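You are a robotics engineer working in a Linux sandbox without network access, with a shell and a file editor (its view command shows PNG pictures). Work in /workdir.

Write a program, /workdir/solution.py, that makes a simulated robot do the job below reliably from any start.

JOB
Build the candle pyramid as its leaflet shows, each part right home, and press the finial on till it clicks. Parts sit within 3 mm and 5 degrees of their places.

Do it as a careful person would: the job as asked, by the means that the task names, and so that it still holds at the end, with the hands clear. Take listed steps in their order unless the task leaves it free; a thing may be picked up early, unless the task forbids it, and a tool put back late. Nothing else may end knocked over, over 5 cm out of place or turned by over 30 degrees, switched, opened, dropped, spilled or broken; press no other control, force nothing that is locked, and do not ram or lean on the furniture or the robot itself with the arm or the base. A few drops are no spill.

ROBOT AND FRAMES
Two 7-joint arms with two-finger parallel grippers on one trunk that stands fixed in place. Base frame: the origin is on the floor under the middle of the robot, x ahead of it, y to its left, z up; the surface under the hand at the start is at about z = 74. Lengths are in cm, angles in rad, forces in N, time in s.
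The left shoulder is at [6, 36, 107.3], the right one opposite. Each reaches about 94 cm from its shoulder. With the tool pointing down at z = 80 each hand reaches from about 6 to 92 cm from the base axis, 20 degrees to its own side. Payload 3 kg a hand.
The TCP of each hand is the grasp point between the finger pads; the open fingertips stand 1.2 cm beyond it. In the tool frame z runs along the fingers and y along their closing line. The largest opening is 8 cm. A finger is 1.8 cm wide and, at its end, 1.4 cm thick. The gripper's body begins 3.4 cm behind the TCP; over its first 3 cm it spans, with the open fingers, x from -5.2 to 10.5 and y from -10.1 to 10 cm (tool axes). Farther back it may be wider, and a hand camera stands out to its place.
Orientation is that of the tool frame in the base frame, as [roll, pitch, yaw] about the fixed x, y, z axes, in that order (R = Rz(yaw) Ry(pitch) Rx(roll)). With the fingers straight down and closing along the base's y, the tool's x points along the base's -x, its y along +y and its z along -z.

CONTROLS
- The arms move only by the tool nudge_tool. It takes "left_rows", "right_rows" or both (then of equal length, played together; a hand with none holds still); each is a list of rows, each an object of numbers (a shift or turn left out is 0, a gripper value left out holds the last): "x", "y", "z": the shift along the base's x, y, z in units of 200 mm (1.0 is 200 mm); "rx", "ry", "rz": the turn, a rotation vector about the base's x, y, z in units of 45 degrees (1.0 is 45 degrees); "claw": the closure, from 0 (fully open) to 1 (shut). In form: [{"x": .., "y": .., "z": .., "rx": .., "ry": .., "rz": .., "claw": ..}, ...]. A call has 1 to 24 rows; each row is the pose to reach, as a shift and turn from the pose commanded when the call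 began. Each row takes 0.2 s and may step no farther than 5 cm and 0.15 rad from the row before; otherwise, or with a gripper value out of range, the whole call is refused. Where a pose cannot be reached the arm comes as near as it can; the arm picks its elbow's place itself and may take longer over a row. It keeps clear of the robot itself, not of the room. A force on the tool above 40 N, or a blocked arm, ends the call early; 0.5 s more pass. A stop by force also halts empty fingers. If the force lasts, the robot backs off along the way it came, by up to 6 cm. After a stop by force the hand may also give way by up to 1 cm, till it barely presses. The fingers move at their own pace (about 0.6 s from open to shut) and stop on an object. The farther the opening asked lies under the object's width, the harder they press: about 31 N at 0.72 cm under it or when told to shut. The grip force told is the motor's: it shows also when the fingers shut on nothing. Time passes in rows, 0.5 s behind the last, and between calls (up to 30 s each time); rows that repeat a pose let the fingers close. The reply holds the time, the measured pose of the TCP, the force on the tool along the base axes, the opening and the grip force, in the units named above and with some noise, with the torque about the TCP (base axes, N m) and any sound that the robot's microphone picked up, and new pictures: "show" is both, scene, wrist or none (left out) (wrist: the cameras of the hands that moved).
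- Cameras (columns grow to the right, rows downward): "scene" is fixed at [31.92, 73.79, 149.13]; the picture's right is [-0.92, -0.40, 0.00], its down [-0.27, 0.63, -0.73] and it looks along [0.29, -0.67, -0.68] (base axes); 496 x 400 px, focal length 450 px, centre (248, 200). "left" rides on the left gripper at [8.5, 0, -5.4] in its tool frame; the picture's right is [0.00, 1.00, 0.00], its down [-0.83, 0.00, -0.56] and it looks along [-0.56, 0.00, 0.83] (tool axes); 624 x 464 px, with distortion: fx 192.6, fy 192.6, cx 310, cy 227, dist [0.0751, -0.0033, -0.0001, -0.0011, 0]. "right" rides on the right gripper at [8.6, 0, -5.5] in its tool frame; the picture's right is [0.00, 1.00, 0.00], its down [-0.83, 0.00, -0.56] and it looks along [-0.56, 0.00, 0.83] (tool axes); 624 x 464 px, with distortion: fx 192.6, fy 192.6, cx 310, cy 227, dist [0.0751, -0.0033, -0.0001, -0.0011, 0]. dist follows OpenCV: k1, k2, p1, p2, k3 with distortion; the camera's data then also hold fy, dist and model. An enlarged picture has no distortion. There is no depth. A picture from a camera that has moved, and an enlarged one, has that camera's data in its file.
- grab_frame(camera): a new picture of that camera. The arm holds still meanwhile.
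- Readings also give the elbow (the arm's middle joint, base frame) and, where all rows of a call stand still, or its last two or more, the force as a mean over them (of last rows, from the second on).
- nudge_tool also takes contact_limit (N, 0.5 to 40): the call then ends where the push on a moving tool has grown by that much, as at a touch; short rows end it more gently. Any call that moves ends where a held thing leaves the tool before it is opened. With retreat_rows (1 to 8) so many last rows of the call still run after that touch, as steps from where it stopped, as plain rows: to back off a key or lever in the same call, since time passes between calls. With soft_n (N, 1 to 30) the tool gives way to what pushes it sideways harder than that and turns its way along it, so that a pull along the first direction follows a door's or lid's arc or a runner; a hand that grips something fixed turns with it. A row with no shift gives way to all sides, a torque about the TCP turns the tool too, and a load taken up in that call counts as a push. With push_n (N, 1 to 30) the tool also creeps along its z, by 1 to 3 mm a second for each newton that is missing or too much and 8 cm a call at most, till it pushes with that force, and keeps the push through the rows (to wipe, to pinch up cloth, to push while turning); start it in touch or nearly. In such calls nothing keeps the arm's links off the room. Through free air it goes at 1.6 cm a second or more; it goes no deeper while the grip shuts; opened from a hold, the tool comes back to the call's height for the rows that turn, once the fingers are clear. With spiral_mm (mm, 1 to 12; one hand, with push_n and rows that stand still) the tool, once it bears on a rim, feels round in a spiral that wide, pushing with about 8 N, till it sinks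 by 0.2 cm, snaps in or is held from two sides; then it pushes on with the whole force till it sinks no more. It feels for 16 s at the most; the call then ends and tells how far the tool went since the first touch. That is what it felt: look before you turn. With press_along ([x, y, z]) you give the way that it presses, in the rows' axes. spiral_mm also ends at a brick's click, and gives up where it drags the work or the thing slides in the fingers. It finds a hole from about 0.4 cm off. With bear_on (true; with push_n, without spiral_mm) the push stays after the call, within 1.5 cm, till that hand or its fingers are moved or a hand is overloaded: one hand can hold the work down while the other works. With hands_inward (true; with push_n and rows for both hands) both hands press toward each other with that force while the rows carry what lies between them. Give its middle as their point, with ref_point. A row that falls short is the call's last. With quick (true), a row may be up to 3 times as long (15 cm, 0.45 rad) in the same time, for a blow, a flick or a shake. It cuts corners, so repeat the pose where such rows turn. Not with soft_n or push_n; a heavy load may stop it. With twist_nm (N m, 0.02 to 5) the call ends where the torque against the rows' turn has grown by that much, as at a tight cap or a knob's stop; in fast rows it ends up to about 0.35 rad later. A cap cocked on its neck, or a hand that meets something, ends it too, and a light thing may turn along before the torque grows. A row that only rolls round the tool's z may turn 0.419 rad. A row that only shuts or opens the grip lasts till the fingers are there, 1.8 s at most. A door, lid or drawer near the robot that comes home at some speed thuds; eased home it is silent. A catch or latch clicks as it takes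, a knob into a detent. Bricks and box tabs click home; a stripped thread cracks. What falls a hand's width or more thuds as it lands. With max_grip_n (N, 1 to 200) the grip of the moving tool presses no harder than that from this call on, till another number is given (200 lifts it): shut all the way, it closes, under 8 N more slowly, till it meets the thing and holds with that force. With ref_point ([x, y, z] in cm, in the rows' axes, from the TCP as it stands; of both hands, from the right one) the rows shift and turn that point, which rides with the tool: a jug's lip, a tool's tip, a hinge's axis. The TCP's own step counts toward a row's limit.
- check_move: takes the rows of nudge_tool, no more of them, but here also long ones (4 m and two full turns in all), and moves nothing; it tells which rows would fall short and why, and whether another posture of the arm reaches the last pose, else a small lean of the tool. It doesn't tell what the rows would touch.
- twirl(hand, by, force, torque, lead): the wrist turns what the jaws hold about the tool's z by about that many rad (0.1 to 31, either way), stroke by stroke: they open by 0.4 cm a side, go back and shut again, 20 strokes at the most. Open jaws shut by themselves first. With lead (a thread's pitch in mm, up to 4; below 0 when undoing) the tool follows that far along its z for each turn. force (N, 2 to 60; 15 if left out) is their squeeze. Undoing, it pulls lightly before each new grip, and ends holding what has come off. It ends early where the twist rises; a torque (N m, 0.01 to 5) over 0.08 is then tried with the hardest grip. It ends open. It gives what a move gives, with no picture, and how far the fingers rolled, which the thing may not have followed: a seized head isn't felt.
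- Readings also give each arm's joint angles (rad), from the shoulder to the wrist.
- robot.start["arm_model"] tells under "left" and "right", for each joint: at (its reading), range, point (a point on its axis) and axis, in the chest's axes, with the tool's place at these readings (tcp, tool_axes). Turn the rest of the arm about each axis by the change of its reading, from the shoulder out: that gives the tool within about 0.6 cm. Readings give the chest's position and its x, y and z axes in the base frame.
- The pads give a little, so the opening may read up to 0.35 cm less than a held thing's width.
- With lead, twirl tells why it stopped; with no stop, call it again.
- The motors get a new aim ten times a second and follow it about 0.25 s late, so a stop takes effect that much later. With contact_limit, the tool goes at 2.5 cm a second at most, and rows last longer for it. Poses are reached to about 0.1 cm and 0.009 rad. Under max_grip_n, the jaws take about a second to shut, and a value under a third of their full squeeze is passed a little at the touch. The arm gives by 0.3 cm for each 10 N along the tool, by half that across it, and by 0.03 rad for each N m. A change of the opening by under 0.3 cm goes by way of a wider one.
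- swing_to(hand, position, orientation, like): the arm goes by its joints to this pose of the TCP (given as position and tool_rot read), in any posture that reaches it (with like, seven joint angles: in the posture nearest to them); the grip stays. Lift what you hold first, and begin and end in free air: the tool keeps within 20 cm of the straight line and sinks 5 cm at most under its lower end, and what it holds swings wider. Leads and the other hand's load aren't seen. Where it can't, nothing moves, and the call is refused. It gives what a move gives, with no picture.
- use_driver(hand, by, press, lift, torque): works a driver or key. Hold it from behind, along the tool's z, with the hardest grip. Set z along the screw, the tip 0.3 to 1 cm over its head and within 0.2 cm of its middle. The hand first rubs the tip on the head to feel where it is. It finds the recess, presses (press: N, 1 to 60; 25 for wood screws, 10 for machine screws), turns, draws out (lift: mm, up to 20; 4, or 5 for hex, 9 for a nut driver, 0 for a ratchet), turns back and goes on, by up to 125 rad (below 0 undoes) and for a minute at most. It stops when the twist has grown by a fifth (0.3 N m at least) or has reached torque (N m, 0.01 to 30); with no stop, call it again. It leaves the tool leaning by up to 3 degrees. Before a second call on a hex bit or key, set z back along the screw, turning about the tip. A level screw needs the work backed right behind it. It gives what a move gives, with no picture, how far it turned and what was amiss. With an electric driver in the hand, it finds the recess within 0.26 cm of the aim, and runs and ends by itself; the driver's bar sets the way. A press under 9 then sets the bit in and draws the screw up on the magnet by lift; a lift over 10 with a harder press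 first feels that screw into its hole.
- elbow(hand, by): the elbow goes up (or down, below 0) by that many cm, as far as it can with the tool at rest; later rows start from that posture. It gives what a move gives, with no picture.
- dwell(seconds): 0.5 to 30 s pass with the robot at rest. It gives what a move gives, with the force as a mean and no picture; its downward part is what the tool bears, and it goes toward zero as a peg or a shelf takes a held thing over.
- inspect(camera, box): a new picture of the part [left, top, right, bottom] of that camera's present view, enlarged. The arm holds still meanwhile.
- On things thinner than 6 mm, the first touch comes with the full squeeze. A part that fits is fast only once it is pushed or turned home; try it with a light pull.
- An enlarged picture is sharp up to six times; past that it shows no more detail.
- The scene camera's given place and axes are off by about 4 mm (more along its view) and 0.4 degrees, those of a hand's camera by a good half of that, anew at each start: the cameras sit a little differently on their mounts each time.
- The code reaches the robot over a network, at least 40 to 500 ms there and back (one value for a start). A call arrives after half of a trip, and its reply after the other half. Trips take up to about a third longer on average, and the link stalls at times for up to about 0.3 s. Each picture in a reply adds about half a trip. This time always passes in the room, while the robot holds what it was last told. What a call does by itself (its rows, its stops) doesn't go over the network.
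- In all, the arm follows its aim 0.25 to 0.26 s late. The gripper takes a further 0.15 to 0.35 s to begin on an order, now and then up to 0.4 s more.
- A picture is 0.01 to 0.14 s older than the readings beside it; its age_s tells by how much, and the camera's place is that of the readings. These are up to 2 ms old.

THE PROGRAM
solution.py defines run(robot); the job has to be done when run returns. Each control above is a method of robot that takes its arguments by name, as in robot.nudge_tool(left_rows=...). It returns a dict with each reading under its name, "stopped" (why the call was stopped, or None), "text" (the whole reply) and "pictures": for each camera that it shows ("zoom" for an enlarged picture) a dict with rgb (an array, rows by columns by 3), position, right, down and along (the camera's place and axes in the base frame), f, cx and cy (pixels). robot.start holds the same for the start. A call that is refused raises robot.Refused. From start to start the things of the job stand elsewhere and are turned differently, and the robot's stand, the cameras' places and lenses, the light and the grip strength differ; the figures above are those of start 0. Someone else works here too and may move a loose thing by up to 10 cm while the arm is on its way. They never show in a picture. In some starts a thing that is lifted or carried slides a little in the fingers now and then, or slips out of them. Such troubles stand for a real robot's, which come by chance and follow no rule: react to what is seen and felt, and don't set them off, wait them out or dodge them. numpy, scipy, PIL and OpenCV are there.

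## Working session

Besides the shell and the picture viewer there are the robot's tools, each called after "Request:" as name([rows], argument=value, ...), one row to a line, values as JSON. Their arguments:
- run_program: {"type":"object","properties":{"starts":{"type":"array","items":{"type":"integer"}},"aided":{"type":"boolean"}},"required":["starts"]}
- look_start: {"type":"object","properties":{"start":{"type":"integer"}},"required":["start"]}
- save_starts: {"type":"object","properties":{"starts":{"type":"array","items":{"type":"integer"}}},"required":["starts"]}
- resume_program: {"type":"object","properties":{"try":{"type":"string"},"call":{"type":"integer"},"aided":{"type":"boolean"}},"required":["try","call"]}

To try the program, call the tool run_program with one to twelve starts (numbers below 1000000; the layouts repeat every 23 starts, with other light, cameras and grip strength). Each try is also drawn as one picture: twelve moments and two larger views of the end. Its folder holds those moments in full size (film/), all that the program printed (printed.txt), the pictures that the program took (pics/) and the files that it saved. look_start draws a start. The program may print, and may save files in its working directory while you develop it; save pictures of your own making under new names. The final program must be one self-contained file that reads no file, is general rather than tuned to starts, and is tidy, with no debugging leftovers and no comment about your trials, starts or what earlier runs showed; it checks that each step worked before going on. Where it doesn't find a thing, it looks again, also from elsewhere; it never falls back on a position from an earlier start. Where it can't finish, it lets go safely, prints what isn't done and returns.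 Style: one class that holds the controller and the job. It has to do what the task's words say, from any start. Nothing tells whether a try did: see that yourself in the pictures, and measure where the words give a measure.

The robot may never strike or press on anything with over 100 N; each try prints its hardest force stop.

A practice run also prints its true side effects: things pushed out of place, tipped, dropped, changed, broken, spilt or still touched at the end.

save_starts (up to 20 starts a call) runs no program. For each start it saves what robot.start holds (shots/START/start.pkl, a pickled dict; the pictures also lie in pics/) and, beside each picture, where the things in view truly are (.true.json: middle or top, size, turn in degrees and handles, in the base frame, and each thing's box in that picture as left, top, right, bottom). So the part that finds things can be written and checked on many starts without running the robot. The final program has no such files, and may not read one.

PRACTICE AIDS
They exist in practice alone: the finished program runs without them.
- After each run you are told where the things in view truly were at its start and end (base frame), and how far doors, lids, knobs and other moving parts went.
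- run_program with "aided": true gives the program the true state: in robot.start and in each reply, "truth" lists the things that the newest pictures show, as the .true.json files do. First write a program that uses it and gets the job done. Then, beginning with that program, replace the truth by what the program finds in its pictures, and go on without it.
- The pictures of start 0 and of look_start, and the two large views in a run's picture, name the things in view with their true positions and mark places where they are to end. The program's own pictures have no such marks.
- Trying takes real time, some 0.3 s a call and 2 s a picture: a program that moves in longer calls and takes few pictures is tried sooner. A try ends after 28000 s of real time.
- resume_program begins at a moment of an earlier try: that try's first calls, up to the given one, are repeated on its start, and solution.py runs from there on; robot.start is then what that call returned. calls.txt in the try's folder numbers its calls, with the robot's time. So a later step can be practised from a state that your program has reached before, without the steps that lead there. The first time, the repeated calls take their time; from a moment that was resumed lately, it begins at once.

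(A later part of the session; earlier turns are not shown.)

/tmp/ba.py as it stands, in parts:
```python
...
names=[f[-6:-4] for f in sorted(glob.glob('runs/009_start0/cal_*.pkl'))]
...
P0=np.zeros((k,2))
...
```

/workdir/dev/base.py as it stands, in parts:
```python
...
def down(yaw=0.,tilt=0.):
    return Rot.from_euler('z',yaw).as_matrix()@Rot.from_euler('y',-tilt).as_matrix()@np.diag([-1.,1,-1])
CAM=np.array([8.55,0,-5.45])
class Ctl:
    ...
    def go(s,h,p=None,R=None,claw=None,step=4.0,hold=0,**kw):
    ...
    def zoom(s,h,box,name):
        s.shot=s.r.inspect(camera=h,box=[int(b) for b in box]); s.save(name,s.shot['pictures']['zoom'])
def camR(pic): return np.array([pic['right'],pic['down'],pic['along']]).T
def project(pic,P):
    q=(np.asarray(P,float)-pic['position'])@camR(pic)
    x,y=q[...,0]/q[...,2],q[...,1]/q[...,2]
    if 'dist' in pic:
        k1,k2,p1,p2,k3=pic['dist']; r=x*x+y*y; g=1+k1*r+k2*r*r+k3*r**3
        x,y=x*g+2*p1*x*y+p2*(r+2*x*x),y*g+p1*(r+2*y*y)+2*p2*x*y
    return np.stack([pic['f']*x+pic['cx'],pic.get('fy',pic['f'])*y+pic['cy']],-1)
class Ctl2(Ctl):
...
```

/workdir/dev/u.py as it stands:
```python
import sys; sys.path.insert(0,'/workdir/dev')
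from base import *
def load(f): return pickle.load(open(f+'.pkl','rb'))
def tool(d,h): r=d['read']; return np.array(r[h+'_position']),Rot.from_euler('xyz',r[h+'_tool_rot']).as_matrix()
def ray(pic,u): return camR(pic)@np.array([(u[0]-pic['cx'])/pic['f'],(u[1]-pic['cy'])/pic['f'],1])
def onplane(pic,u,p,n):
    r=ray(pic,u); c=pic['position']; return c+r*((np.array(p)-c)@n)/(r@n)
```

View /tmp/a.png

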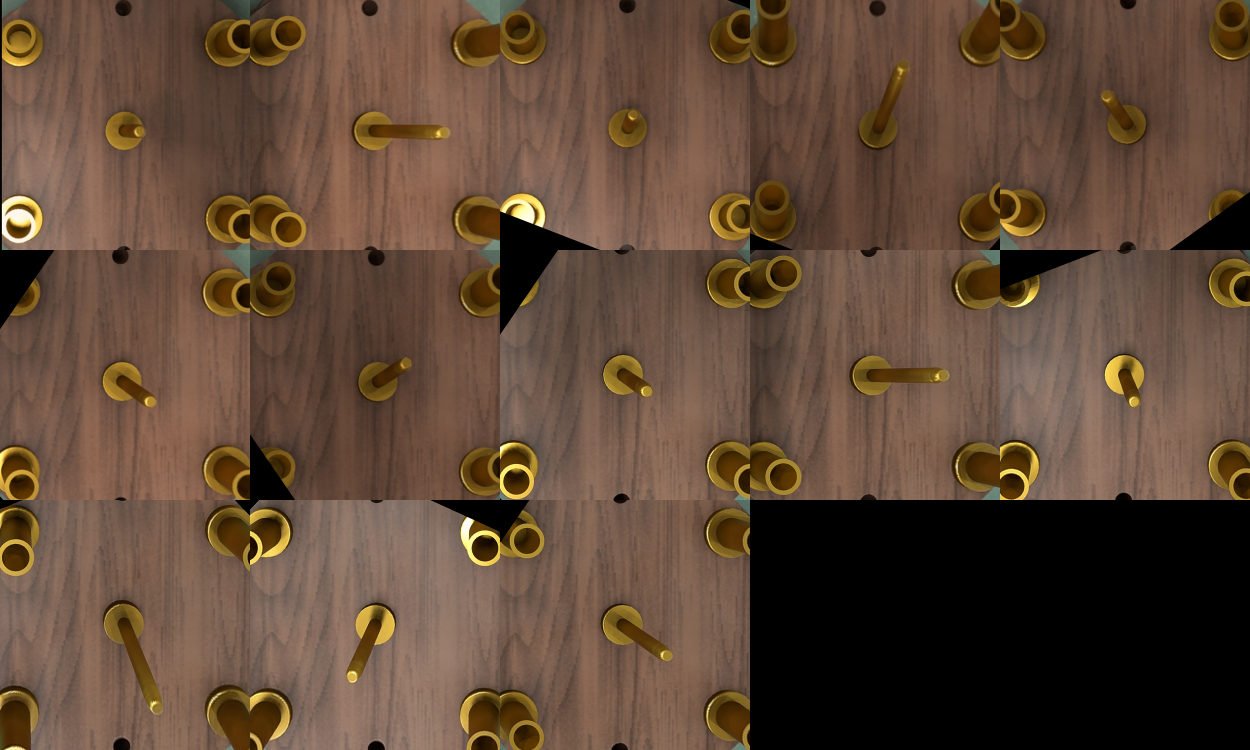

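```bash
cd /workdir; sed -i '/--- with focal/,$d' /tmp/ba.py; cat >> /tmp/ba.py <<'E'
print('--- fit')
import glob
for h,pre in(('left','l'),('right','r')):
    A=[];b=[];Q=[]
    for j,d in enumerate(D):
        if names[j][0]!=pre: continue
        p,R=tool(d,h); A.append(np.c_[R,np.eye(3)]); b.append(d['pic']['position']-p); Q.append(R.T@camR(d['pic']))
    A=np.vstack(A);b=np.concatenate(b);x=np.linalg.lstsq(A,b,rcond=None)[0]; print(h,x.round(3),(A@x-b).reshape(-1,3).round(2).tolist())
    print([ (Rot.from_matrix(q@Q[0].T).as_rotvec()*1000).round(1).tolist() for q in Q])
for mode in('cam','tool'):
  for off in (0,1):
    def g(x,raw=False):
        P=np.c_[x[19:].reshape(-1,2),np.full(k,x[18])]; out=np.zeros_like(U)
        for j,d in enumerate(D):
            pic=dict(d['pic']); i=0 if names[j][0]=='l' else 1; e=x[6*i:6*i+6]; Q=camR(pic); c=pic['position']
            if mode=='tool':
                p,R=tool(d,['left','right'][i]); c=p+R@CAM; Q=R@np.array([[0,1,0],[-.8283,0,-.5603],[-.5603,0,.8283]]).T
            pic['position']=c+Q@e[:3]+off*i*x[12:15]; Q=Q@Rot.from_rotvec(e[3:]).as_matrix(); pic.update(right=Q[:,0],down=Q[:,1],along=Q[:,2])
            m=J==j
            out[m]=(project(pic,P[K[m]])-U[m])/pic['f']*np.linalg.norm(P[K[m]]-pic['position'],axis=1)[:,None]*10
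        return out if raw else np.r_[out.ravel(),x[12:18]*.01]
    s=least_squares(g,np.r_[np.zeros(18),Z,P0.ravel()],loss='soft_l1',f_scale=0.1)
    print(mode,off,s.cost,s.x[:19].round(3).tolist()); r=g(s.x,True)
    print([np.median(r[J==j],0).round(2).tolist() for j in range(len(D))])
E
python3 /tmp/ba.py | sed -n '/--- fit/,$p'
```

```text
--- fit
left [ 8.501e+00  7.000e-03 -5.322e+00 -3.500e-02  9.800e-02  6.800e-02] [[0.0, 0.02, 0.02], [0.03, 0.0, -0.01], [-0.01, -0.03, -0.01], [0.01, 0.01, 0.01], [0.0, -0.0, -0.01], [0.0, -0.01, -0.01], [-0.03, 0.01, 0.01]]
[[0.0, 0.0, -0.0], [0.3, -0.1, 0.8], [2.1, -2.6, 1.0], [2.5, -1.3, -0.1], [2.4, -3.7, -1.5], [-0.6, -0.9, 2.0], [1.3, -0.8, -0.0]]
right [ 8.563 -0.013 -5.403 -0.036  0.015  0.088] [[0.02, 0.01, 0.0], [-0.02, -0.0, 0.02], [-0.01, -0.03, -0.02], [0.04, -0.02, -0.02], [-0.02, 0.01, 0.02], [-0.0, 0.04, 0.0]]
[[0.0, -0.0, 0.0], [1.4, -0.1, -0.2], [0.2, -2.5, 1.8], [-1.3, -2.2, 0.8], [-0.6, -3.0, 0.9], [-1.2, -0.7, 0.6]]
cam 0 9.567489583005568 [-0.002, -0.001, -0.903, 0.001, -0.011, -0.002, 0.133, 0.093, -0.074, 0.0, -0.002, -0.0, 0.0, 0.0, 0.0, 0.0, 0.0, -0.0, 76.196]
[[-0.06, -0.08], [0.11, 0.08], [0.15, 0.14], [-0.18, 0.05], [0.07, -0.04], [-0.02, -0.27], [-0.05, 0.03], [-0.0, 0.02], [0.16, -0.53], [0.02, 0.05], [-0.02, 0.05], [-0.55, 0.06], [0.04, -0.02]]
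cam 1 6.015190837787972 [-0.002, -0.004, -0.907, 0.002, -0.011, -0.002, 0.119, 0.023, -0.09, -0.002, -0.004, -0.0, -0.012, 0.07, -0.012, 0.0, -0.0, 0.0, 76.189]
[[-0.0, -0.0], [0.16, 0.12], [0.14, 0.08], [-0.16, -0.0], [-0.06, -0.08], [-0.02, -0.14], [-0.03, 0.04], [-0.12, 0.15], [0.01, -0.07], [0.11, -0.08], [0.04, 0.12], [-0.03, -0.03], [0.02, 0.01]]
tool 0 12.977679310482404 [-0.045, -0.051, -0.806, -0.002, -0.008, -0.003, 0.082, 0.036, -0.116, -0.002, -0.003, -0.0, 0.0, -0.0, 0.0, 0.0, 0.0, 0.0, 76.153]
[[-0.05, -0.13], [0.17, -0.01], [0.35, 0.1], [-0.28, -0.06], [0.06, 0.09], [-0.2, -0.03], [0.01, 0.03], [-0.01, -0.16], [0.07, -0.08], [-0.1, 0.6], [0.66, 0.65], [-0.11, -0.04], [0.02, -0.03]]
tool 1 12.209680986171364 [-0.044, -0.053, -0.794, -0.002, -0.008, -0.003, 0.083, 0.013, -0.078, -0.002, -0.004, -0.0, -0.01, 0.026, 0.037, -0.0, -0.0, -0.0, 76.153]
[[-0.02, -0.11], [0.21, 0.01], [0.33, 0.04], [-0.29, -0.08], [-0.01, 0.07], [-0.17, 0.03], [0.01, 0.02], [-0.07, -0.1], [0.02, -0.03], [-0.11, 0.58], [0.64, 0.51], [0.04, -0.18], [0.02, -0.03]]
```

```bash
cd /workdir
cat dev/base.py > solution.py; cat >> solution.py <<'E'
def run(robot):
    c=Ctl2(robot)
    R=down(0,-0.17)
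    for h in('left','right'):
        c.go(h,[c.cmd[h][0][0],c.cmd[h][0][1],109])
    def to(h,y): c.go(h,np.array([55,y,115])-R@CAM,R,hold=2)
    to('left',47);to('right',-12)
    c.zoom('left',[140,50,480,302],'s0');c.zoom('right',[140,50,480,302],'s2')
    to('right',-38);to('left',18)
    c.zoom('left',[140,50,480,302],'s1');c.zoom('right',[140,50,480,302],'s3')
    c.go('right',[70,-24,106],down(0,0.6),hold=1)
    c.zoom('right',[170,70,450,278],'leaf')
E
```

```text
(no output)
```

Request:
run_program(starts=[0,1,2,3,4,5,6,7,8,9,10,11])

```text
start 0: the program ran to its end; ended at 15 s after 12 calls; force stops 0; side effects: none; picture: runs/010_start0/film.png
truly, at the start (base frame, cm): pyramid base middle [66.0, 10.0, 76.6], turned -90.0 degrees; turntable middle [64.7, 42.2, 83.4], turned -71.0 degrees; wooden fir tree middle [63.1, 23.9, 77.0], turned -2.0 degrees; wooden toadstool middle [49.3, 40.0, 77.2], turned 90.0 degrees; wooden acorn middle [51.1, 17.4, 76.6], turned 68.0 degrees; candle middle [77.3, 46.9, 78.1], turned -93.0 degrees; candle middle [77.0, 41.4, 78.1], turned -93.0 degrees; candle middle [76.6, 35.9, 78.1], turned -93.0 degrees; candle middle [76.3, 30.4, 78.1], turned -93.0 degrees; turned pillar middle [63.8, 31.2, 81.9], turned -93.0 degrees; turned pillar middle [69.8, 30.8, 81.9], turned -93.0 degrees; bridge bar middle [73.9, -27.9, 75.6], turned 132.0 degrees; vane hub middle [60.1, -41.6, 74.9], turned 46.0 degrees; vane middle [46.1, -18.8, 75.1], turned -138.0 degrees; vane middle [56.2, -12.5, 76.7], turned -90.0 degrees; vane middle [71.8, -12.4, 75.6], turned 156.0 degrees
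truly, at the end (base frame, cm): pyramid base middle [66.0, 10.0, 76.6], turned -90.0 degrees; turntable middle [64.7, 42.2, 83.4], turned -71.0 degrees; wooden fir tree middle [63.1, 23.9, 77.0], turned -2.0 degrees; wooden toadstool middle [49.3, 40.0, 77.2], turned 90.0 degrees; wooden acorn middle [51.1, 17.4, 76.6], turned 68.0 degrees; candle middle [77.3, 46.9, 78.1], turned -93.0 degrees; candle middle [77.0, 41.4, 78.1], turned -93.0 degrees; candle middle [76.6, 35.9, 78.1], turned -93.0 degrees; candle middle [76.3, 30.4, 78.1], turned -93.0 degrees; turned pillar middle [63.8, 31.2, 81.9], turned -93.0 degrees; turned pillar middle [69.8, 30.8, 81.9], turned -93.0 degrees; bridge bar middle [73.9, -27.9, 75.6], turned 132.0 degrees; vane hub middle [60.1, -41.6, 74.9], turned 46.0 degrees; vane middle [46.1, -18.8, 75.1], turned -138.0 degrees; vane middle [56.2, -12.5, 76.7], turned -90.0 degrees; vane middle [71.8, -12.4, 75.6], turned 156.0 degrees

start 1: the program ran to its end; ended at 14 s after 12 calls; force stops 0; side effects: none; picture: runs/010_start1/film.png
truly, at the start (base frame, cm): pyramid base middle [67.2, 9.6, 76.6], turned -91.0 degrees; turntable middle [63.4, 39.2, 83.4], turned -95.0 degrees; wooden fir tree middle [47.1, 49.6, 77.0], turned -73.0 degrees; wooden toadstool middle [49.7, 17.2, 76.3], turned -28.0 degrees; wooden acorn middle [52.4, 10.3, 76.6], turned 67.0 degrees; candle middle [79.1, 46.7, 78.1], turned -92.0 degrees; candle middle [78.9, 41.2, 78.1], turned -92.0 degrees; candle middle [78.7, 35.7, 78.1], turned -92.0 degrees; candle middle [78.6, 30.2, 78.1], turned -92.0 degrees; turned pillar middle [66.1, 30.6, 81.9], turned -92.0 degrees; turned pillar middle [72.1, 30.4, 81.9], turned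 -92.0 degrees; bridge bar middle [70.7, -23.8, 75.6], turned 3.0 degrees; vane hub middle [57.1, -25.8, 75.8], turned -174.0 degrees; vane middle [51.6, -12.3, 76.7], turned -87.0 degrees; vane middle [56.7, -12.0, 76.7], turned -87.0 degrees; vane middle [61.9, -11.8, 76.7], turned -87.0 degrees
truly, at the end (base frame, cm): pyramid base middle [67.2, 9.6, 76.6], turned -91.0 degrees; turntable middle [63.4, 39.2, 83.4], turned -95.0 degrees; wooden fir tree middle [47.1, 49.6, 77.0], turned -73.0 degrees; wooden toadstool middle [49.7, 17.2, 76.3], turned -28.0 degrees; wooden acorn middle [52.4, 10.3, 76.6], turned 67.0 degrees; candle middle [79.1, 46.7, 78.1], turned -92.0 degrees; candle middle [78.9, 41.2, 78.1], turned -92.0 degrees; candle middle [78.7, 35.7, 78.1], turned -92.0 degrees; candle middle [78.6, 30.2, 78.1], turned -92.0 degrees; turned pillar middle [66.1, 30.6, 81.9], turned -92.0 degrees; turned pillar middle [72.1, 30.4, 81.9], turned -92.0 degrees; bridge bar middle [70.7, -23.8, 75.6], turned 3.0 degrees; vane hub middle [57.1, -25.8, 75.8], turned -174.0 degrees; vane middle [51.6, -12.3, 76.7], turned -87.0 degrees; vane middle [56.7, -12.0, 76.7], turned -87.0 degrees; vane middle [61.9, -11.8, 76.7], turned -87.0 degrees

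start 2: the program ran to its end; ended at 15 s after 12 calls; force stops 0; side effects: none; picture: runs/010_start2/film.png
truly, at the start (base frame, cm): pyramid base middle [64.7, 9.3, 76.6], turned -169.0 degrees; turntable middle [93.3, 25.8, 82.5], turned 150.0 degrees; wooden fir tree middle [45.1, 31.9, 77.0], turned 121.0 degrees; wooden toadstool middle [64.5, 38.1, 77.2], turned 115.0 degrees; wooden acorn middle [69.8, 40.0, 77.5], turned -37.0 degrees; candle middle [76.0, 46.0, 78.1], turned -90.0 degrees; candle middle [76.0, 40.5, 78.1], turned -90.0 degrees; candle middle [76.0, 35.0, 78.1], turned -90.0 degrees; candle middle [76.0, 29.5, 78.1], turned -90.0 degrees; turned pillar middle [63.5, 29.5, 81.9], turned -90.0 degrees; turned pillar middle [69.5, 29.5, 81.9], turned -90.0 degrees; bridge bar middle [72.9, -32.9, 75.3], turned 143.0 degrees; vane hub middle [54.7, -36.3, 74.9], turned 50.0 degrees; vane middle [51.0, -12.5, 76.7], turned -90.0 degrees; vane middle [56.2, -12.5, 76.7], turned -90.0 degrees; vane middle [61.4, -12.5, 76.7], turned -90.0 degrees
truly, at the end (base frame, cm): pyramid base middle [64.7, 9.3, 76.6], turned -169.0 degrees; turntable middle [93.3, 25.8, 82.5], turned 150.0 degrees; wooden fir tree middle [45.1, 31.9, 77.0], turned 121.0 degrees; wooden toadstool middle [64.5, 38.1, 77.2], turned 115.0 degrees; wooden acorn middle [69.8, 40.0, 77.5], turned -37.0 degrees; candle middle [76.0, 46.0, 78.1], turned -90.0 degrees; candle middle [76.0, 40.5, 78.1], turned -90.0 degrees; candle middle [76.0, 35.0, 78.1], turned -90.0 degrees; candle middle [76.0, 29.5, 78.1], turned -90.0 degrees; turned pillar middle [63.5, 29.5, 81.9], turned -90.0 degrees; turned pillar middle [69.5, 29.5, 81.9], turned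 -90.0 degrees; bridge bar middle [72.9, -32.9, 75.3], turned 143.0 degrees; vane hub middle [54.7, -36.3, 74.9], turned 50.0 degrees; vane middle [51.0, -12.5, 76.7], turned -90.0 degrees; vane middle [56.2, -12.5, 76.7], turned -90.0 degrees; vane middle [61.4, -12.5, 76.7], turned -90.0 degrees

start 3: the program ran to its end; ended at 15 s after 12 calls; force stops 0; side effects: none; picture: runs/010_start3/film.png
truly, at the start (base frame, cm): pyramid base middle [66.2, 6.4, 76.6], turned -83.0 degrees; turntable middle [65.5, 37.5, 83.4], turned -90.0 degrees; wooden fir tree middle [52.6, 44.7, 77.9], turned 31.0 degrees; wooden toadstool middle [83.6, 35.9, 75.3], turned 114.0 degrees; wooden acorn middle [56.3, 22.8, 77.5], turned 116.0 degrees; candle middle [76.0, 41.0, 78.1], turned -90.0 degrees; candle middle [76.0, 35.5, 78.1], turned -90.0 degrees; candle middle [76.0, 30.0, 78.1], turned -90.0 degrees; candle middle [76.0, 24.5, 78.1], turned -90.0 degrees; turned pillar middle [63.5, 24.5, 81.9], turned -90.0 degrees; turned pillar middle [69.5, 24.5, 81.9], turned -90.0 degrees; bridge bar middle [69.5, -30.0, 75.6], turned 0.0 degrees; vane hub middle [66.3, -46.4, 74.9], turned -124.0 degrees; vane middle [48.4, -2.0, 74.7], turned -73.0 degrees; vane middle [56.2, -17.5, 76.7], turned -90.0 degrees; vane middle [61.4, -17.5, 76.7], turned -90.0 degrees
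truly, at the end (base frame, cm): pyramid base middle [66.2, 6.4, 76.6], turned -83.0 degrees; turntable middle [65.5, 37.5, 83.4], turned -90.0 degrees; wooden fir tree middle [52.6, 44.7, 77.9], turned 31.0 degrees; wooden toadstool middle [83.6, 35.9, 75.3], turned 114.0 degrees; wooden acorn middle [56.3, 22.8, 77.5], turned 116.0 degrees; candle middle [76.0, 41.0, 78.1], turned -90.0 degrees; candle middle [76.0, 35.5, 78.1], turned -90.0 degrees; candle middle [76.0, 30.0, 78.1], turned -90.0 degrees; candle middle [76.0, 24.5, 78.1], turned -90.0 degrees; turned pillar middle [63.5, 24.5, 81.9], turned -90.0 degrees; turned pillar middle [69.5, 24.5, 81.9], turned -90.0 degrees; bridge bar middle [69.5, -30.0, 75.6], turned 0.0 degrees; vane hub middle [66.3, -46.4, 74.9], turned -124.0 degrees; vane middle [48.4, -2.0, 74.7], turned -73.0 degrees; vane middle [56.2, -17.5, 76.7], turned -90.0 degrees; vane middle [61.4, -17.5, 76.7], turned -90.0 degrees

start 4: the program ran to its end; ended at 18 s after 12 calls; force stops 0; side effects: none; picture: runs/010_start4/film.png
truly, at the start (base frame, cm): pyramid base middle [70.4, 8.8, 76.6], turned -86.0 degrees; turntable middle [65.6, 43.1, 83.4], turned -14.0 degrees; wooden fir tree middle [54.9, 32.8, 77.9], turned 13.0 degrees; wooden toadstool middle [87.1, 34.5, 76.3], turned 77.0 degrees; wooden acorn middle [90.4, 26.0, 76.6], turned 58.0 degrees; candle middle [81.0, 46.0, 78.1], turned -90.0 degrees; candle middle [81.0, 40.5, 78.1], turned -90.0 degrees; candle middle [81.0, 35.0, 78.1], turned -90.0 degrees; candle middle [81.0, 29.5, 78.1], turned -90.0 degrees; turned pillar middle [68.5, 29.5, 81.9], turned -90.0 degrees; turned pillar middle [74.5, 29.5, 81.9], turned -90.0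 degrees; bridge bar middle [75.7, -24.8, 75.6], turned 21.0 degrees; vane hub middle [61.1, -35.4, 74.9], turned -141.0 degrees; vane middle [55.6, -16.6, 75.6], turned -92.0 degrees; vane middle [61.2, -12.5, 76.7], turned -90.0 degrees; vane middle [50.8, 16.5, 74.7], turned 69.0 degrees
truly, at the end (base frame, cm): pyramid base middle [70.4, 8.8, 76.6], turned -86.0 degrees; turntable middle [65.6, 43.1, 83.4], turned -14.0 degrees; wooden fir tree middle [54.9, 32.8, 77.9], turned 13.0 degrees; wooden toadstool middle [87.1, 34.5, 76.3], turned 77.0 degrees; wooden acorn middle [90.4, 26.0, 76.6], turned 58.0 degrees; candle middle [81.0, 46.0, 78.1], turned -90.0 degrees; candle middle [81.0, 40.5, 78.1], turned -90.0 degrees; candle middle [81.0, 35.0, 78.1], turned -90.0 degrees; candle middle [81.0, 29.5, 78.1], turned -90.0 degrees; turned pillar middle [68.5, 29.5, 81.9], turned -90.0 degrees; turned pillar middle [74.5, 29.5, 81.9], turned -90.0 degrees; bridge bar middle [75.7, -24.8, 75.6], turned 21.0 degrees; vane hub middle [61.1, -35.4, 74.9], turned -141.0 degrees; vane middle [55.6, -16.6, 75.6], turned -92.0 degrees; vane middle [61.2, -12.5, 76.7], turned -90.0 degrees; vane middle [50.8, 16.5, 74.7], turned 69.0 degrees

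start 5: the program ran to its end; ended at 17 s after 12 calls; force stops 0; side effects: none; picture: runs/010_start5/film.png
truly, at the start (base frame, cm): pyramid base middle [75.1, -0.2, 76.6], turned 93.0 degrees; turntable middle [92.9, 25.5, 82.5], turned -61.0 degrees; wooden fir tree middle [54.3, 6.9, 77.0], turned -39.0 degrees; wooden toadstool middle [54.5, 17.3, 77.2], turned -51.0 degrees; wooden acorn middle [76.4, 30.4, 77.5], turned 85.0 degrees; candle middle [81.0, 36.0, 78.1], turned -90.0 degrees; candle middle [81.0, 30.5, 78.1], turned -90.0 degrees; candle middle [81.0, 25.0, 78.1], turned -90.0 degrees; candle middle [81.0, 19.5, 78.1], turned -90.0 degrees; turned pillar middle [68.5, 19.5, 81.9], turned -90.0 degrees; turned pillar middle [74.5, 19.5, 81.9], turned -90.0 degrees; bridge bar middle [74.5, -35.0, 75.6], turned 0.0 degrees; vane hub middle [66.6, -43.7, 74.9], turned 167.0 degrees; vane middle [53.7, -26.9, 75.2], turned 169.0 degrees; vane middle [50.8, -4.8, 74.5], turned 145.0 degrees; vane middle [55.7, -40.0, 75.0], turned -35.0 degrees
truly, at the end (base frame, cm): pyramid base middle [75.1, -0.2, 76.6], turned 93.0 degrees; turntable middle [92.9, 25.5, 82.5], turned -61.0 degrees; wooden fir tree middle [54.3, 6.9, 77.0], turned -39.0 degrees; wooden toadstool middle [54.5, 17.3, 77.2], turned -51.0 degrees; wooden acorn middle [76.4, 30.4, 77.5], turned 85.0 degrees; candle middle [81.0, 36.0, 78.1], turned -90.0 degrees; candle middle [81.0, 30.5, 78.1], turned -90.0 degrees; candle middle [81.0, 25.0, 78.1], turned -90.0 degrees; candle middle [81.0, 19.5, 78.1], turned -90.0 degrees; turned pillar middle [68.5, 19.5, 81.9], turned -90.0 degrees; turned pillar middle [74.5, 19.5, 81.9], turned -90.0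 degrees; bridge bar middle [74.5, -35.0, 75.6], turned 0.0 degrees; vane hub middle [66.6, -43.7, 74.9], turned 167.0 degrees; vane middle [53.7, -26.9, 75.2], turned 169.0 degrees; vane middle [50.8, -4.8, 74.5], turned 145.0 degrees; vane middle [55.7, -40.0, 75.0], turned -35.0 degrees

start 6: the program ran to its end; ended at 13 s after 12 calls; force stops 0; side effects: none; picture: runs/010_start6/film.png
truly, at the start (base frame, cm): pyramid base middle [62.8, 15.6, 76.6], turned -178.0 degrees; turntable middle [70.5, 47.5, 83.4], turned -90.0 degrees; wooden fir tree middle [72.2, 60.6, 77.0], turned -120.0 degrees; wooden toadstool middle [91.2, 54.7, 76.3], turned 97.0 degrees; wooden acorn middle [57.4, 41.5, 77.5], turned 132.0 degrees; candle middle [81.0, 51.0, 78.1], turned -90.0 degrees; candle middle [81.0, 45.5, 78.1], turned -90.0 degrees; candle middle [81.0, 40.0, 78.1], turned -90.0 degrees; candle middle [81.0, 34.5, 78.1], turned -90.0 degrees; turned pillar middle [68.5, 34.5, 81.9], turned -90.0 degrees; turned pillar middle [74.5, 34.5, 81.9], turned -90.0 degrees; bridge bar middle [78.6, -24.9, 75.6], turned 48.0 degrees; vane hub middle [54.6, -25.4, 75.7], turned 111.0 degrees; vane middle [56.0, -7.5, 76.7], turned -90.0 degrees; vane middle [63.1, -11.5, 75.6], turned 66.0 degrees; vane middle [91.3, 17.9, 74.7], turned -22.0 degrees
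truly, at the end (base frame, cm): pyramid base middle [62.8, 15.6, 76.6], turned -178.0 degrees; turntable middle [70.5, 47.5, 83.4], turned -90.0 degrees; wooden fir tree middle [72.2, 60.6, 77.0], turned -120.0 degrees; wooden toadstool middle [91.2, 54.7, 76.3], turned 97.0 degrees; wooden acorn middle [57.4, 41.5, 77.5], turned 132.0 degrees; candle middle [81.0, 51.0, 78.1], turned -90.0 degrees; candle middle [81.0, 45.5, 78.1], turned -90.0 degrees; candle middle [81.0, 40.0, 78.1], turned -90.0 degrees; candle middle [81.0, 34.5, 78.1], turned -90.0 degrees; turned pillar middle [68.5, 34.5, 81.9], turned -90.0 degrees; turned pillar middle [74.5, 34.5, 81.9], turned -90.0 degrees; bridge bar middle [78.6, -24.9, 75.6], turned 48.0 degrees; vane hub middle [54.6, -25.4, 75.7], turned 111.0 degrees; vane middle [56.0, -7.5, 76.7], turned -90.0 degrees; vane middle [63.1, -11.5, 75.6], turned 66.0 degrees; vane middle [91.3, 17.9, 74.7], turned -22.0 degrees

start 7: the program ran to its end; ended at 15 s after 12 calls; force stops 0; side effects: none; picture: runs/010_start7/film.png
truly, at the start (base frame, cm): pyramid base middle [76.2, 1.7, 76.6], turned -87.0 degrees; turntable middle [69.9, 31.7, 83.4], turned -157.0 degrees; wooden fir tree middle [62.9, 46.3, 77.0], turned 55.0 degrees; wooden toadstool middle [59.1, 11.7, 75.3], turned 15.0 degrees; wooden acorn middle [60.0, 2.8, 76.6], turned 79.0 degrees; candle middle [86.0, 36.0, 78.1], turned -90.0 degrees; candle middle [86.0, 30.5, 78.1], turned -90.0 degrees; candle middle [86.0, 25.0, 78.1], turned -90.0 degrees; candle middle [86.0, 19.5, 78.1], turned -90.0 degrees; turned pillar middle [73.5, 19.5, 81.9], turned -90.0 degrees; turned pillar middle [79.5, 19.5, 81.9], turned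 -90.0 degrees; bridge bar middle [60.1, -40.6, 75.6], turned -91.0 degrees; vane hub middle [81.3, -48.7, 74.9], turned -42.0 degrees; vane middle [61.0, -22.5, 76.7], turned -90.0 degrees; vane middle [66.2, -22.5, 76.7], turned -90.0 degrees; vane middle [71.4, -22.5, 76.7], turned -90.0 degrees
truly, at the end (base frame, cm): pyramid base middle [76.2, 1.7, 76.6], turned -87.0 degrees; turntable middle [69.9, 31.7, 83.4], turned -157.0 degrees; wooden fir tree middle [62.9, 46.3, 77.0], turned 55.0 degrees; wooden toadstool middle [59.1, 11.7, 75.3], turned 15.0 degrees; wooden acorn middle [60.0, 2.8, 76.6], turned 79.0 degrees; candle middle [86.0, 36.0, 78.1], turned -90.0 degrees; candle middle [86.0, 30.5, 78.1], turned -90.0 degrees; candle middle [86.0, 25.0, 78.1], turned -90.0 degrees; candle middle [86.0, 19.5, 78.1], turned -90.0 degrees; turned pillar middle [73.5, 19.5, 81.9], turned -90.0 degrees; turned pillar middle [79.5, 19.5, 81.9], turned -90.0 degrees; bridge bar middle [60.1, -40.6, 75.6], turned -91.0 degrees; vane hub middle [81.3, -48.7, 74.9], turned -42.0 degrees; vane middle [61.0, -22.5, 76.7], turned -90.0 degrees; vane middle [66.2, -22.5, 76.7], turned -90.0 degrees; vane middle [71.4, -22.5, 76.7], turned -90.0 degrees

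start 8: the program ran to its end; ended at 15 s after 12 calls; force stops 0; side effects: none; picture: runs/010_start8/film.png
truly, at the start (base frame, cm): pyramid base middle [58.2, 5.9, 76.6], turned -88.0 degrees; turntable middle [61.1, 39.4, 83.4], turned 66.0 degrees; wooden fir tree middle [55.0, 20.6, 77.9], turned 8.0 degrees; wooden toadstool middle [84.2, 18.3, 76.3], turned -75.0 degrees; wooden acorn middle [43.3, 30.3, 76.6], turned 14.0 degrees; candle middle [76.0, 41.0, 78.1], turned -90.0 degrees; candle middle [76.0, 35.5, 78.1], turned -90.0 degrees; candle middle [76.0, 30.0, 78.1], turned -90.0 degrees; candle middle [76.0, 24.5, 78.1], turned -90.0 degrees; turned pillar middle [63.5, 24.5, 81.9], turned -90.0 degrees; turned pillar middle [69.5, 24.5, 81.9], turned -90.0 degrees; bridge bar middle [62.3, -39.4, 75.3], turned 72.0 degrees; vane hub middle [50.4, -32.1, 75.8], turned -78.0 degrees; vane middle [48.0, -19.4, 75.3], turned 105.0 degrees; vane middle [56.2, -17.5, 76.7], turned -90.0 degrees; vane middle [61.4, -17.5, 76.7], turned -90.0 degrees
truly, at the end (base frame, cm): pyramid base middle [58.2, 5.9, 76.6], turned -88.0 degrees; turntable middle [61.1, 39.4, 83.4], turned 66.0 degrees; wooden fir tree middle [55.0, 20.6, 77.9], turned 8.0 degrees; wooden toadstool middle [84.2, 18.3, 76.3], turned -75.0 degrees; wooden acorn middle [43.3, 30.3, 76.6], turned 14.0 degrees; candle middle [76.0, 41.0, 78.1], turned -90.0 degrees; candle middle [76.0, 35.5, 78.1], turned -90.0 degrees; candle middle [76.0, 30.0, 78.1], turned -90.0 degrees; candle middle [76.0, 24.5, 78.1], turned -90.0 degrees; turned pillar middle [63.5, 24.5, 81.9], turned -90.0 degrees; turned pillar middle [69.5, 24.5, 81.9], turned -90.0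 degrees; bridge bar middle [62.3, -39.4, 75.3], turned 72.0 degrees; vane hub middle [50.4, -32.1, 75.8], turned -78.0 degrees; vane middle [48.0, -19.4, 75.3], turned 105.0 degrees; vane middle [56.2, -17.5, 76.7], turned -90.0 degrees; vane middle [61.4, -17.5, 76.7], turned -90.0 degrees

start 9: the program ran to its end; ended at 17 s after 12 calls; force stops 0; side effects: none; picture: runs/010_start9/film.png
truly, at the start (base frame, cm): pyramid base middle [66.0, 5.0, 76.6], turned -90.0 degrees; turntable middle [65.5, 37.5, 83.4], turned -90.0 degrees; wooden fir tree middle [56.4, 48.8, 77.0], turned 9.0 degrees; wooden toadstool middle [50.8, 8.2, 76.3], turned -74.0 degrees; wooden acorn middle [52.0, -4.4, 76.6], turned 88.0 degrees; candle middle [76.0, 41.0, 78.1], turned -90.0 degrees; candle middle [76.0, 35.5, 78.1], turned -90.0 degrees; candle middle [76.0, 30.0, 78.1], turned -90.0 degrees; candle middle [76.0, 24.5, 78.1], turned -90.0 degrees; turned pillar middle [63.5, 24.5, 81.9], turned -90.0 degrees; turned pillar middle [69.5, 24.5, 81.9], turned -90.0 degrees; bridge bar middle [67.1, -29.3, 75.6], turned 179.0 degrees; vane hub middle [48.6, -28.6, 75.8], turned 75.0 degrees; vane middle [85.1, 1.5, 74.7], turned 6.0 degrees; vane middle [56.2, -17.5, 76.7], turned -90.0 degrees; vane middle [61.4, -17.5, 76.7], turned -90.0 degrees
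truly, at the end (base frame, cm): pyramid base middle [66.0, 5.0, 76.6], turned -90.0 degrees; turntable middle [65.5, 37.5, 83.4], turned -90.0 degrees; wooden fir tree middle [56.4, 48.8, 77.0], turned 9.0 degrees; wooden toadstool middle [50.8, 8.2, 76.3], turned -74.0 degrees; wooden acorn middle [52.0, -4.4, 76.6], turned 88.0 degrees; candle middle [76.0, 41.0, 78.1], turned -90.0 degrees; candle middle [76.0, 35.5, 78.1], turned -90.0 degrees; candle middle [76.0, 30.0, 78.1], turned -90.0 degrees; candle middle [76.0, 24.5, 78.1], turned -90.0 degrees; turned pillar middle [63.5, 24.5, 81.9], turned -90.0 degrees; turned pillar middle [69.5, 24.5, 81.9], turned -90.0 degrees; bridge bar middle [67.1, -29.3, 75.6], turned 179.0 degrees; vane hub middle [48.6, -28.6, 75.8], turned 75.0 degrees; vane middle [85.1, 1.5, 74.7], turned 6.0 degrees; vane middle [56.2, -17.5, 76.7], turned -90.0 degrees; vane middle [61.4, -17.5, 76.7], turned -90.0 degrees

start 10: the program ran to its end; ended at 14 s after 12 calls; force stops 0; side effects: none; picture: runs/010_start10/film.png
truly, at the start (base frame, cm): pyramid base middle [66.0, 10.0, 76.6], turned -90.0 degrees; turntable middle [64.3, 43.6, 83.4], turned -2.0 degrees; wooden fir tree middle [49.4, 45.2, 77.9], turned -42.0 degrees; wooden toadstool middle [87.9, 37.1, 76.3], turned 75.0 degrees; wooden acorn middle [58.4, 33.0, 77.5], turned -150.0 degrees; candle middle [76.0, 46.0, 78.1], turned -90.0 degrees; candle middle [76.0, 40.5, 78.1], turned -90.0 degrees; candle middle [76.0, 35.0, 78.1], turned -90.0 degrees; candle middle [76.0, 29.5, 78.1], turned -90.0 degrees; turned pillar middle [63.5, 29.5, 81.9], turned -90.0 degrees; turned pillar middle [69.5, 29.5, 81.9], turned -90.0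 degrees; bridge bar middle [69.5, -25.0, 75.6], turned 0.0 degrees; vane hub middle [51.3, -36.2, 74.9], turned 88.0 degrees; vane middle [66.3, -34.9, 74.7], turned -148.0 degrees; vane middle [45.3, 1.6, 74.5], turned -149.0 degrees; vane middle [61.4, -12.5, 76.7], turned -90.0 degrees
truly, at the end (base frame, cm): pyramid base middle [66.0, 10.0, 76.6], turned -90.0 degrees; turntable middle [64.3, 43.6, 83.4], turned -2.0 degrees; wooden fir tree middle [49.4, 45.2, 77.9], turned -42.0 degrees; wooden toadstool middle [87.9, 37.1, 76.3], turned 75.0 degrees; wooden acorn middle [58.4, 33.0, 77.5], turned -150.0 degrees; candle middle [76.0, 46.0, 78.1], turned -90.0 degrees; candle middle [76.0, 40.5, 78.1], turned -90.0 degrees; candle middle [76.0, 35.0, 78.1], turned -90.0 degrees; candle middle [76.0, 29.5, 78.1], turned -90.0 degrees; turned pillar middle [63.5, 29.5, 81.9], turned -90.0 degrees; turned pillar middle [69.5, 29.5, 81.9], turned -90.0 degrees; bridge bar middle [69.5, -25.0, 75.6], turned 0.0 degrees; vane hub middle [51.3, -36.2, 74.9], turned 88.0 degrees; vane middle [66.3, -34.9, 74.7], turned -148.0 degrees; vane middle [45.3, 1.6, 74.5], turned -149.0 degrees; vane middle [61.4, -12.5, 76.7], turned -90.0 degrees

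start 11: the program ran to its end; ended at 18 s after 12 calls; force stops 0; side effects: none; picture: runs/010_start11/film.png
truly, at the start (base frame, cm): pyramid base middle [65.6, -3.4, 76.6], turned -89.0 degrees; turntable middle [60.2, 27.8, 83.4], turned -74.0 degrees; wooden fir tree middle [49.5, 3.3, 75.0], turned 173.0 degrees; wooden toadstool middle [51.7, 14.5, 77.2], turned -169.0 degrees; wooden acorn middle [59.0, 39.9, 76.6], turned -73.0 degrees; candle middle [76.0, 31.0, 78.1], turned -90.0 degrees; candle middle [76.0, 25.5, 78.1], turned -90.0 degrees; candle middle [76.0, 20.0, 78.1], turned -90.0 degrees; candle middle [76.0, 14.5, 78.1], turned -90.0 degrees; turned pillar middle [63.5, 14.5, 81.9], turned -90.0 degrees; turned pillar middle [69.5, 14.5, 81.9], turned -90.0 degrees; bridge bar middle [45.4, -31.8, 74.7], turned 92.0 degrees; vane hub middle [55.3, -54.2, 74.9], turned 121.0 degrees; vane middle [49.2, -7.9, 74.7], turned -104.0 degrees; vane middle [56.2, -27.5, 76.7], turned -90.0 degrees; vane middle [61.4, -27.5, 76.7], turned -90.0 degrees
truly, at the end (base frame, cm): pyramid base middle [65.6, -3.4, 76.6], turned -89.0 degrees; turntable middle [60.2, 27.8, 83.4], turned -74.0 degrees; wooden fir tree middle [49.5, 3.3, 75.0], turned 173.0 degrees; wooden toadstool middle [51.7, 14.5, 77.2], turned -169.0 degrees; wooden acorn middle [59.0, 39.9, 76.6], turned -73.0 degrees; candle middle [76.0, 31.0, 78.1], turned -90.0 degrees; candle middle [76.0, 25.5, 78.1], turned -90.0 degrees; candle middle [76.0, 20.0, 78.1], turned -90.0 degrees; candle middle [76.0, 14.5, 78.1], turned -90.0 degrees; turned pillar middle [63.5, 14.5, 81.9], turned -90.0 degrees; turned pillar middle [69.5, 14.5, 81.9],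 turned -90.0 degrees; bridge bar middle [45.4, -31.8, 74.7], turned 92.0 degrees; vane hub middle [55.3, -54.2, 74.9], turned 121.0 degrees; vane middle [49.2, -7.9, 74.7], turned -104.0 degrees; vane middle [56.2, -27.5, 76.7], turned -90.0 degrees; vane middle [61.4, -27.5, 76.7], turned -90.0 degrees
```

```bash
ls /workdir/runs
```

```text
003_start0
004_start0
005_start0
006_start3
007_start1
008_start1
009_start0
010_start0
010_start1
010_start10
010_start11
010_start2
010_start3
010_start4
010_start5
010_start6
010_start7
010_start8
010_start9
```

```bash
cd /workdir; cat > dev/ortho.py <<'E'
import sys; sys.path.insert(0,'/workdir/dev')
from u import *
def ortho(d,res=0.14):
    xs=np.arange(100,38,-res); ys=np.arange(68,-62,-res)
    G=np.stack(np.broadcast_arrays(xs[:,None],ys[None,:],75.),-1)
    out=np.zeros(G.shape,np.uint8); best=np.full(G.shape[:2],1e9)
    for i in range(4):
        p=load(f'{d}/s{i}')['pic']; u=project(p,G).astype(np.float32)
        im=cv2.remap(p['rgb'],u[...,0],u[...,1],cv2.INTER_LINEAR)
        c=np.abs(G[...,1]-p['position'][1])+1e3*((u[...,0]<0)|(u[...,1]<0)|(u[...,0]>622)|(u[...,1]>p['rgb'].shape[0]-2))
        m=c<best; out[m]=im[m]; best[m]=c[m]
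    out=np.ascontiguousarray(out[:,:,::-1]); cv2.putText(out,d[-7:],(5,20),0,0.6,(0,255,255),2); return out
if __name__=='__main__':
    ims=[ortho(d) for d in sys.argv[2:]]
    if len(ims)%2: ims.append(ims[0]*0)
    cv2.imwrite(sys.argv[1],np.vstack([np.hstack(ims[i:i+2]) for i in range(0,len(ims),2)]))
E
python3 dev/ortho.py /tmp/a.png runs/010_start{0,1,2,3,4,5}; python3 dev/ortho.py /tmp/b.png runs/010_start{6,7,8,9,10,11}
```

```text
(no output)
```

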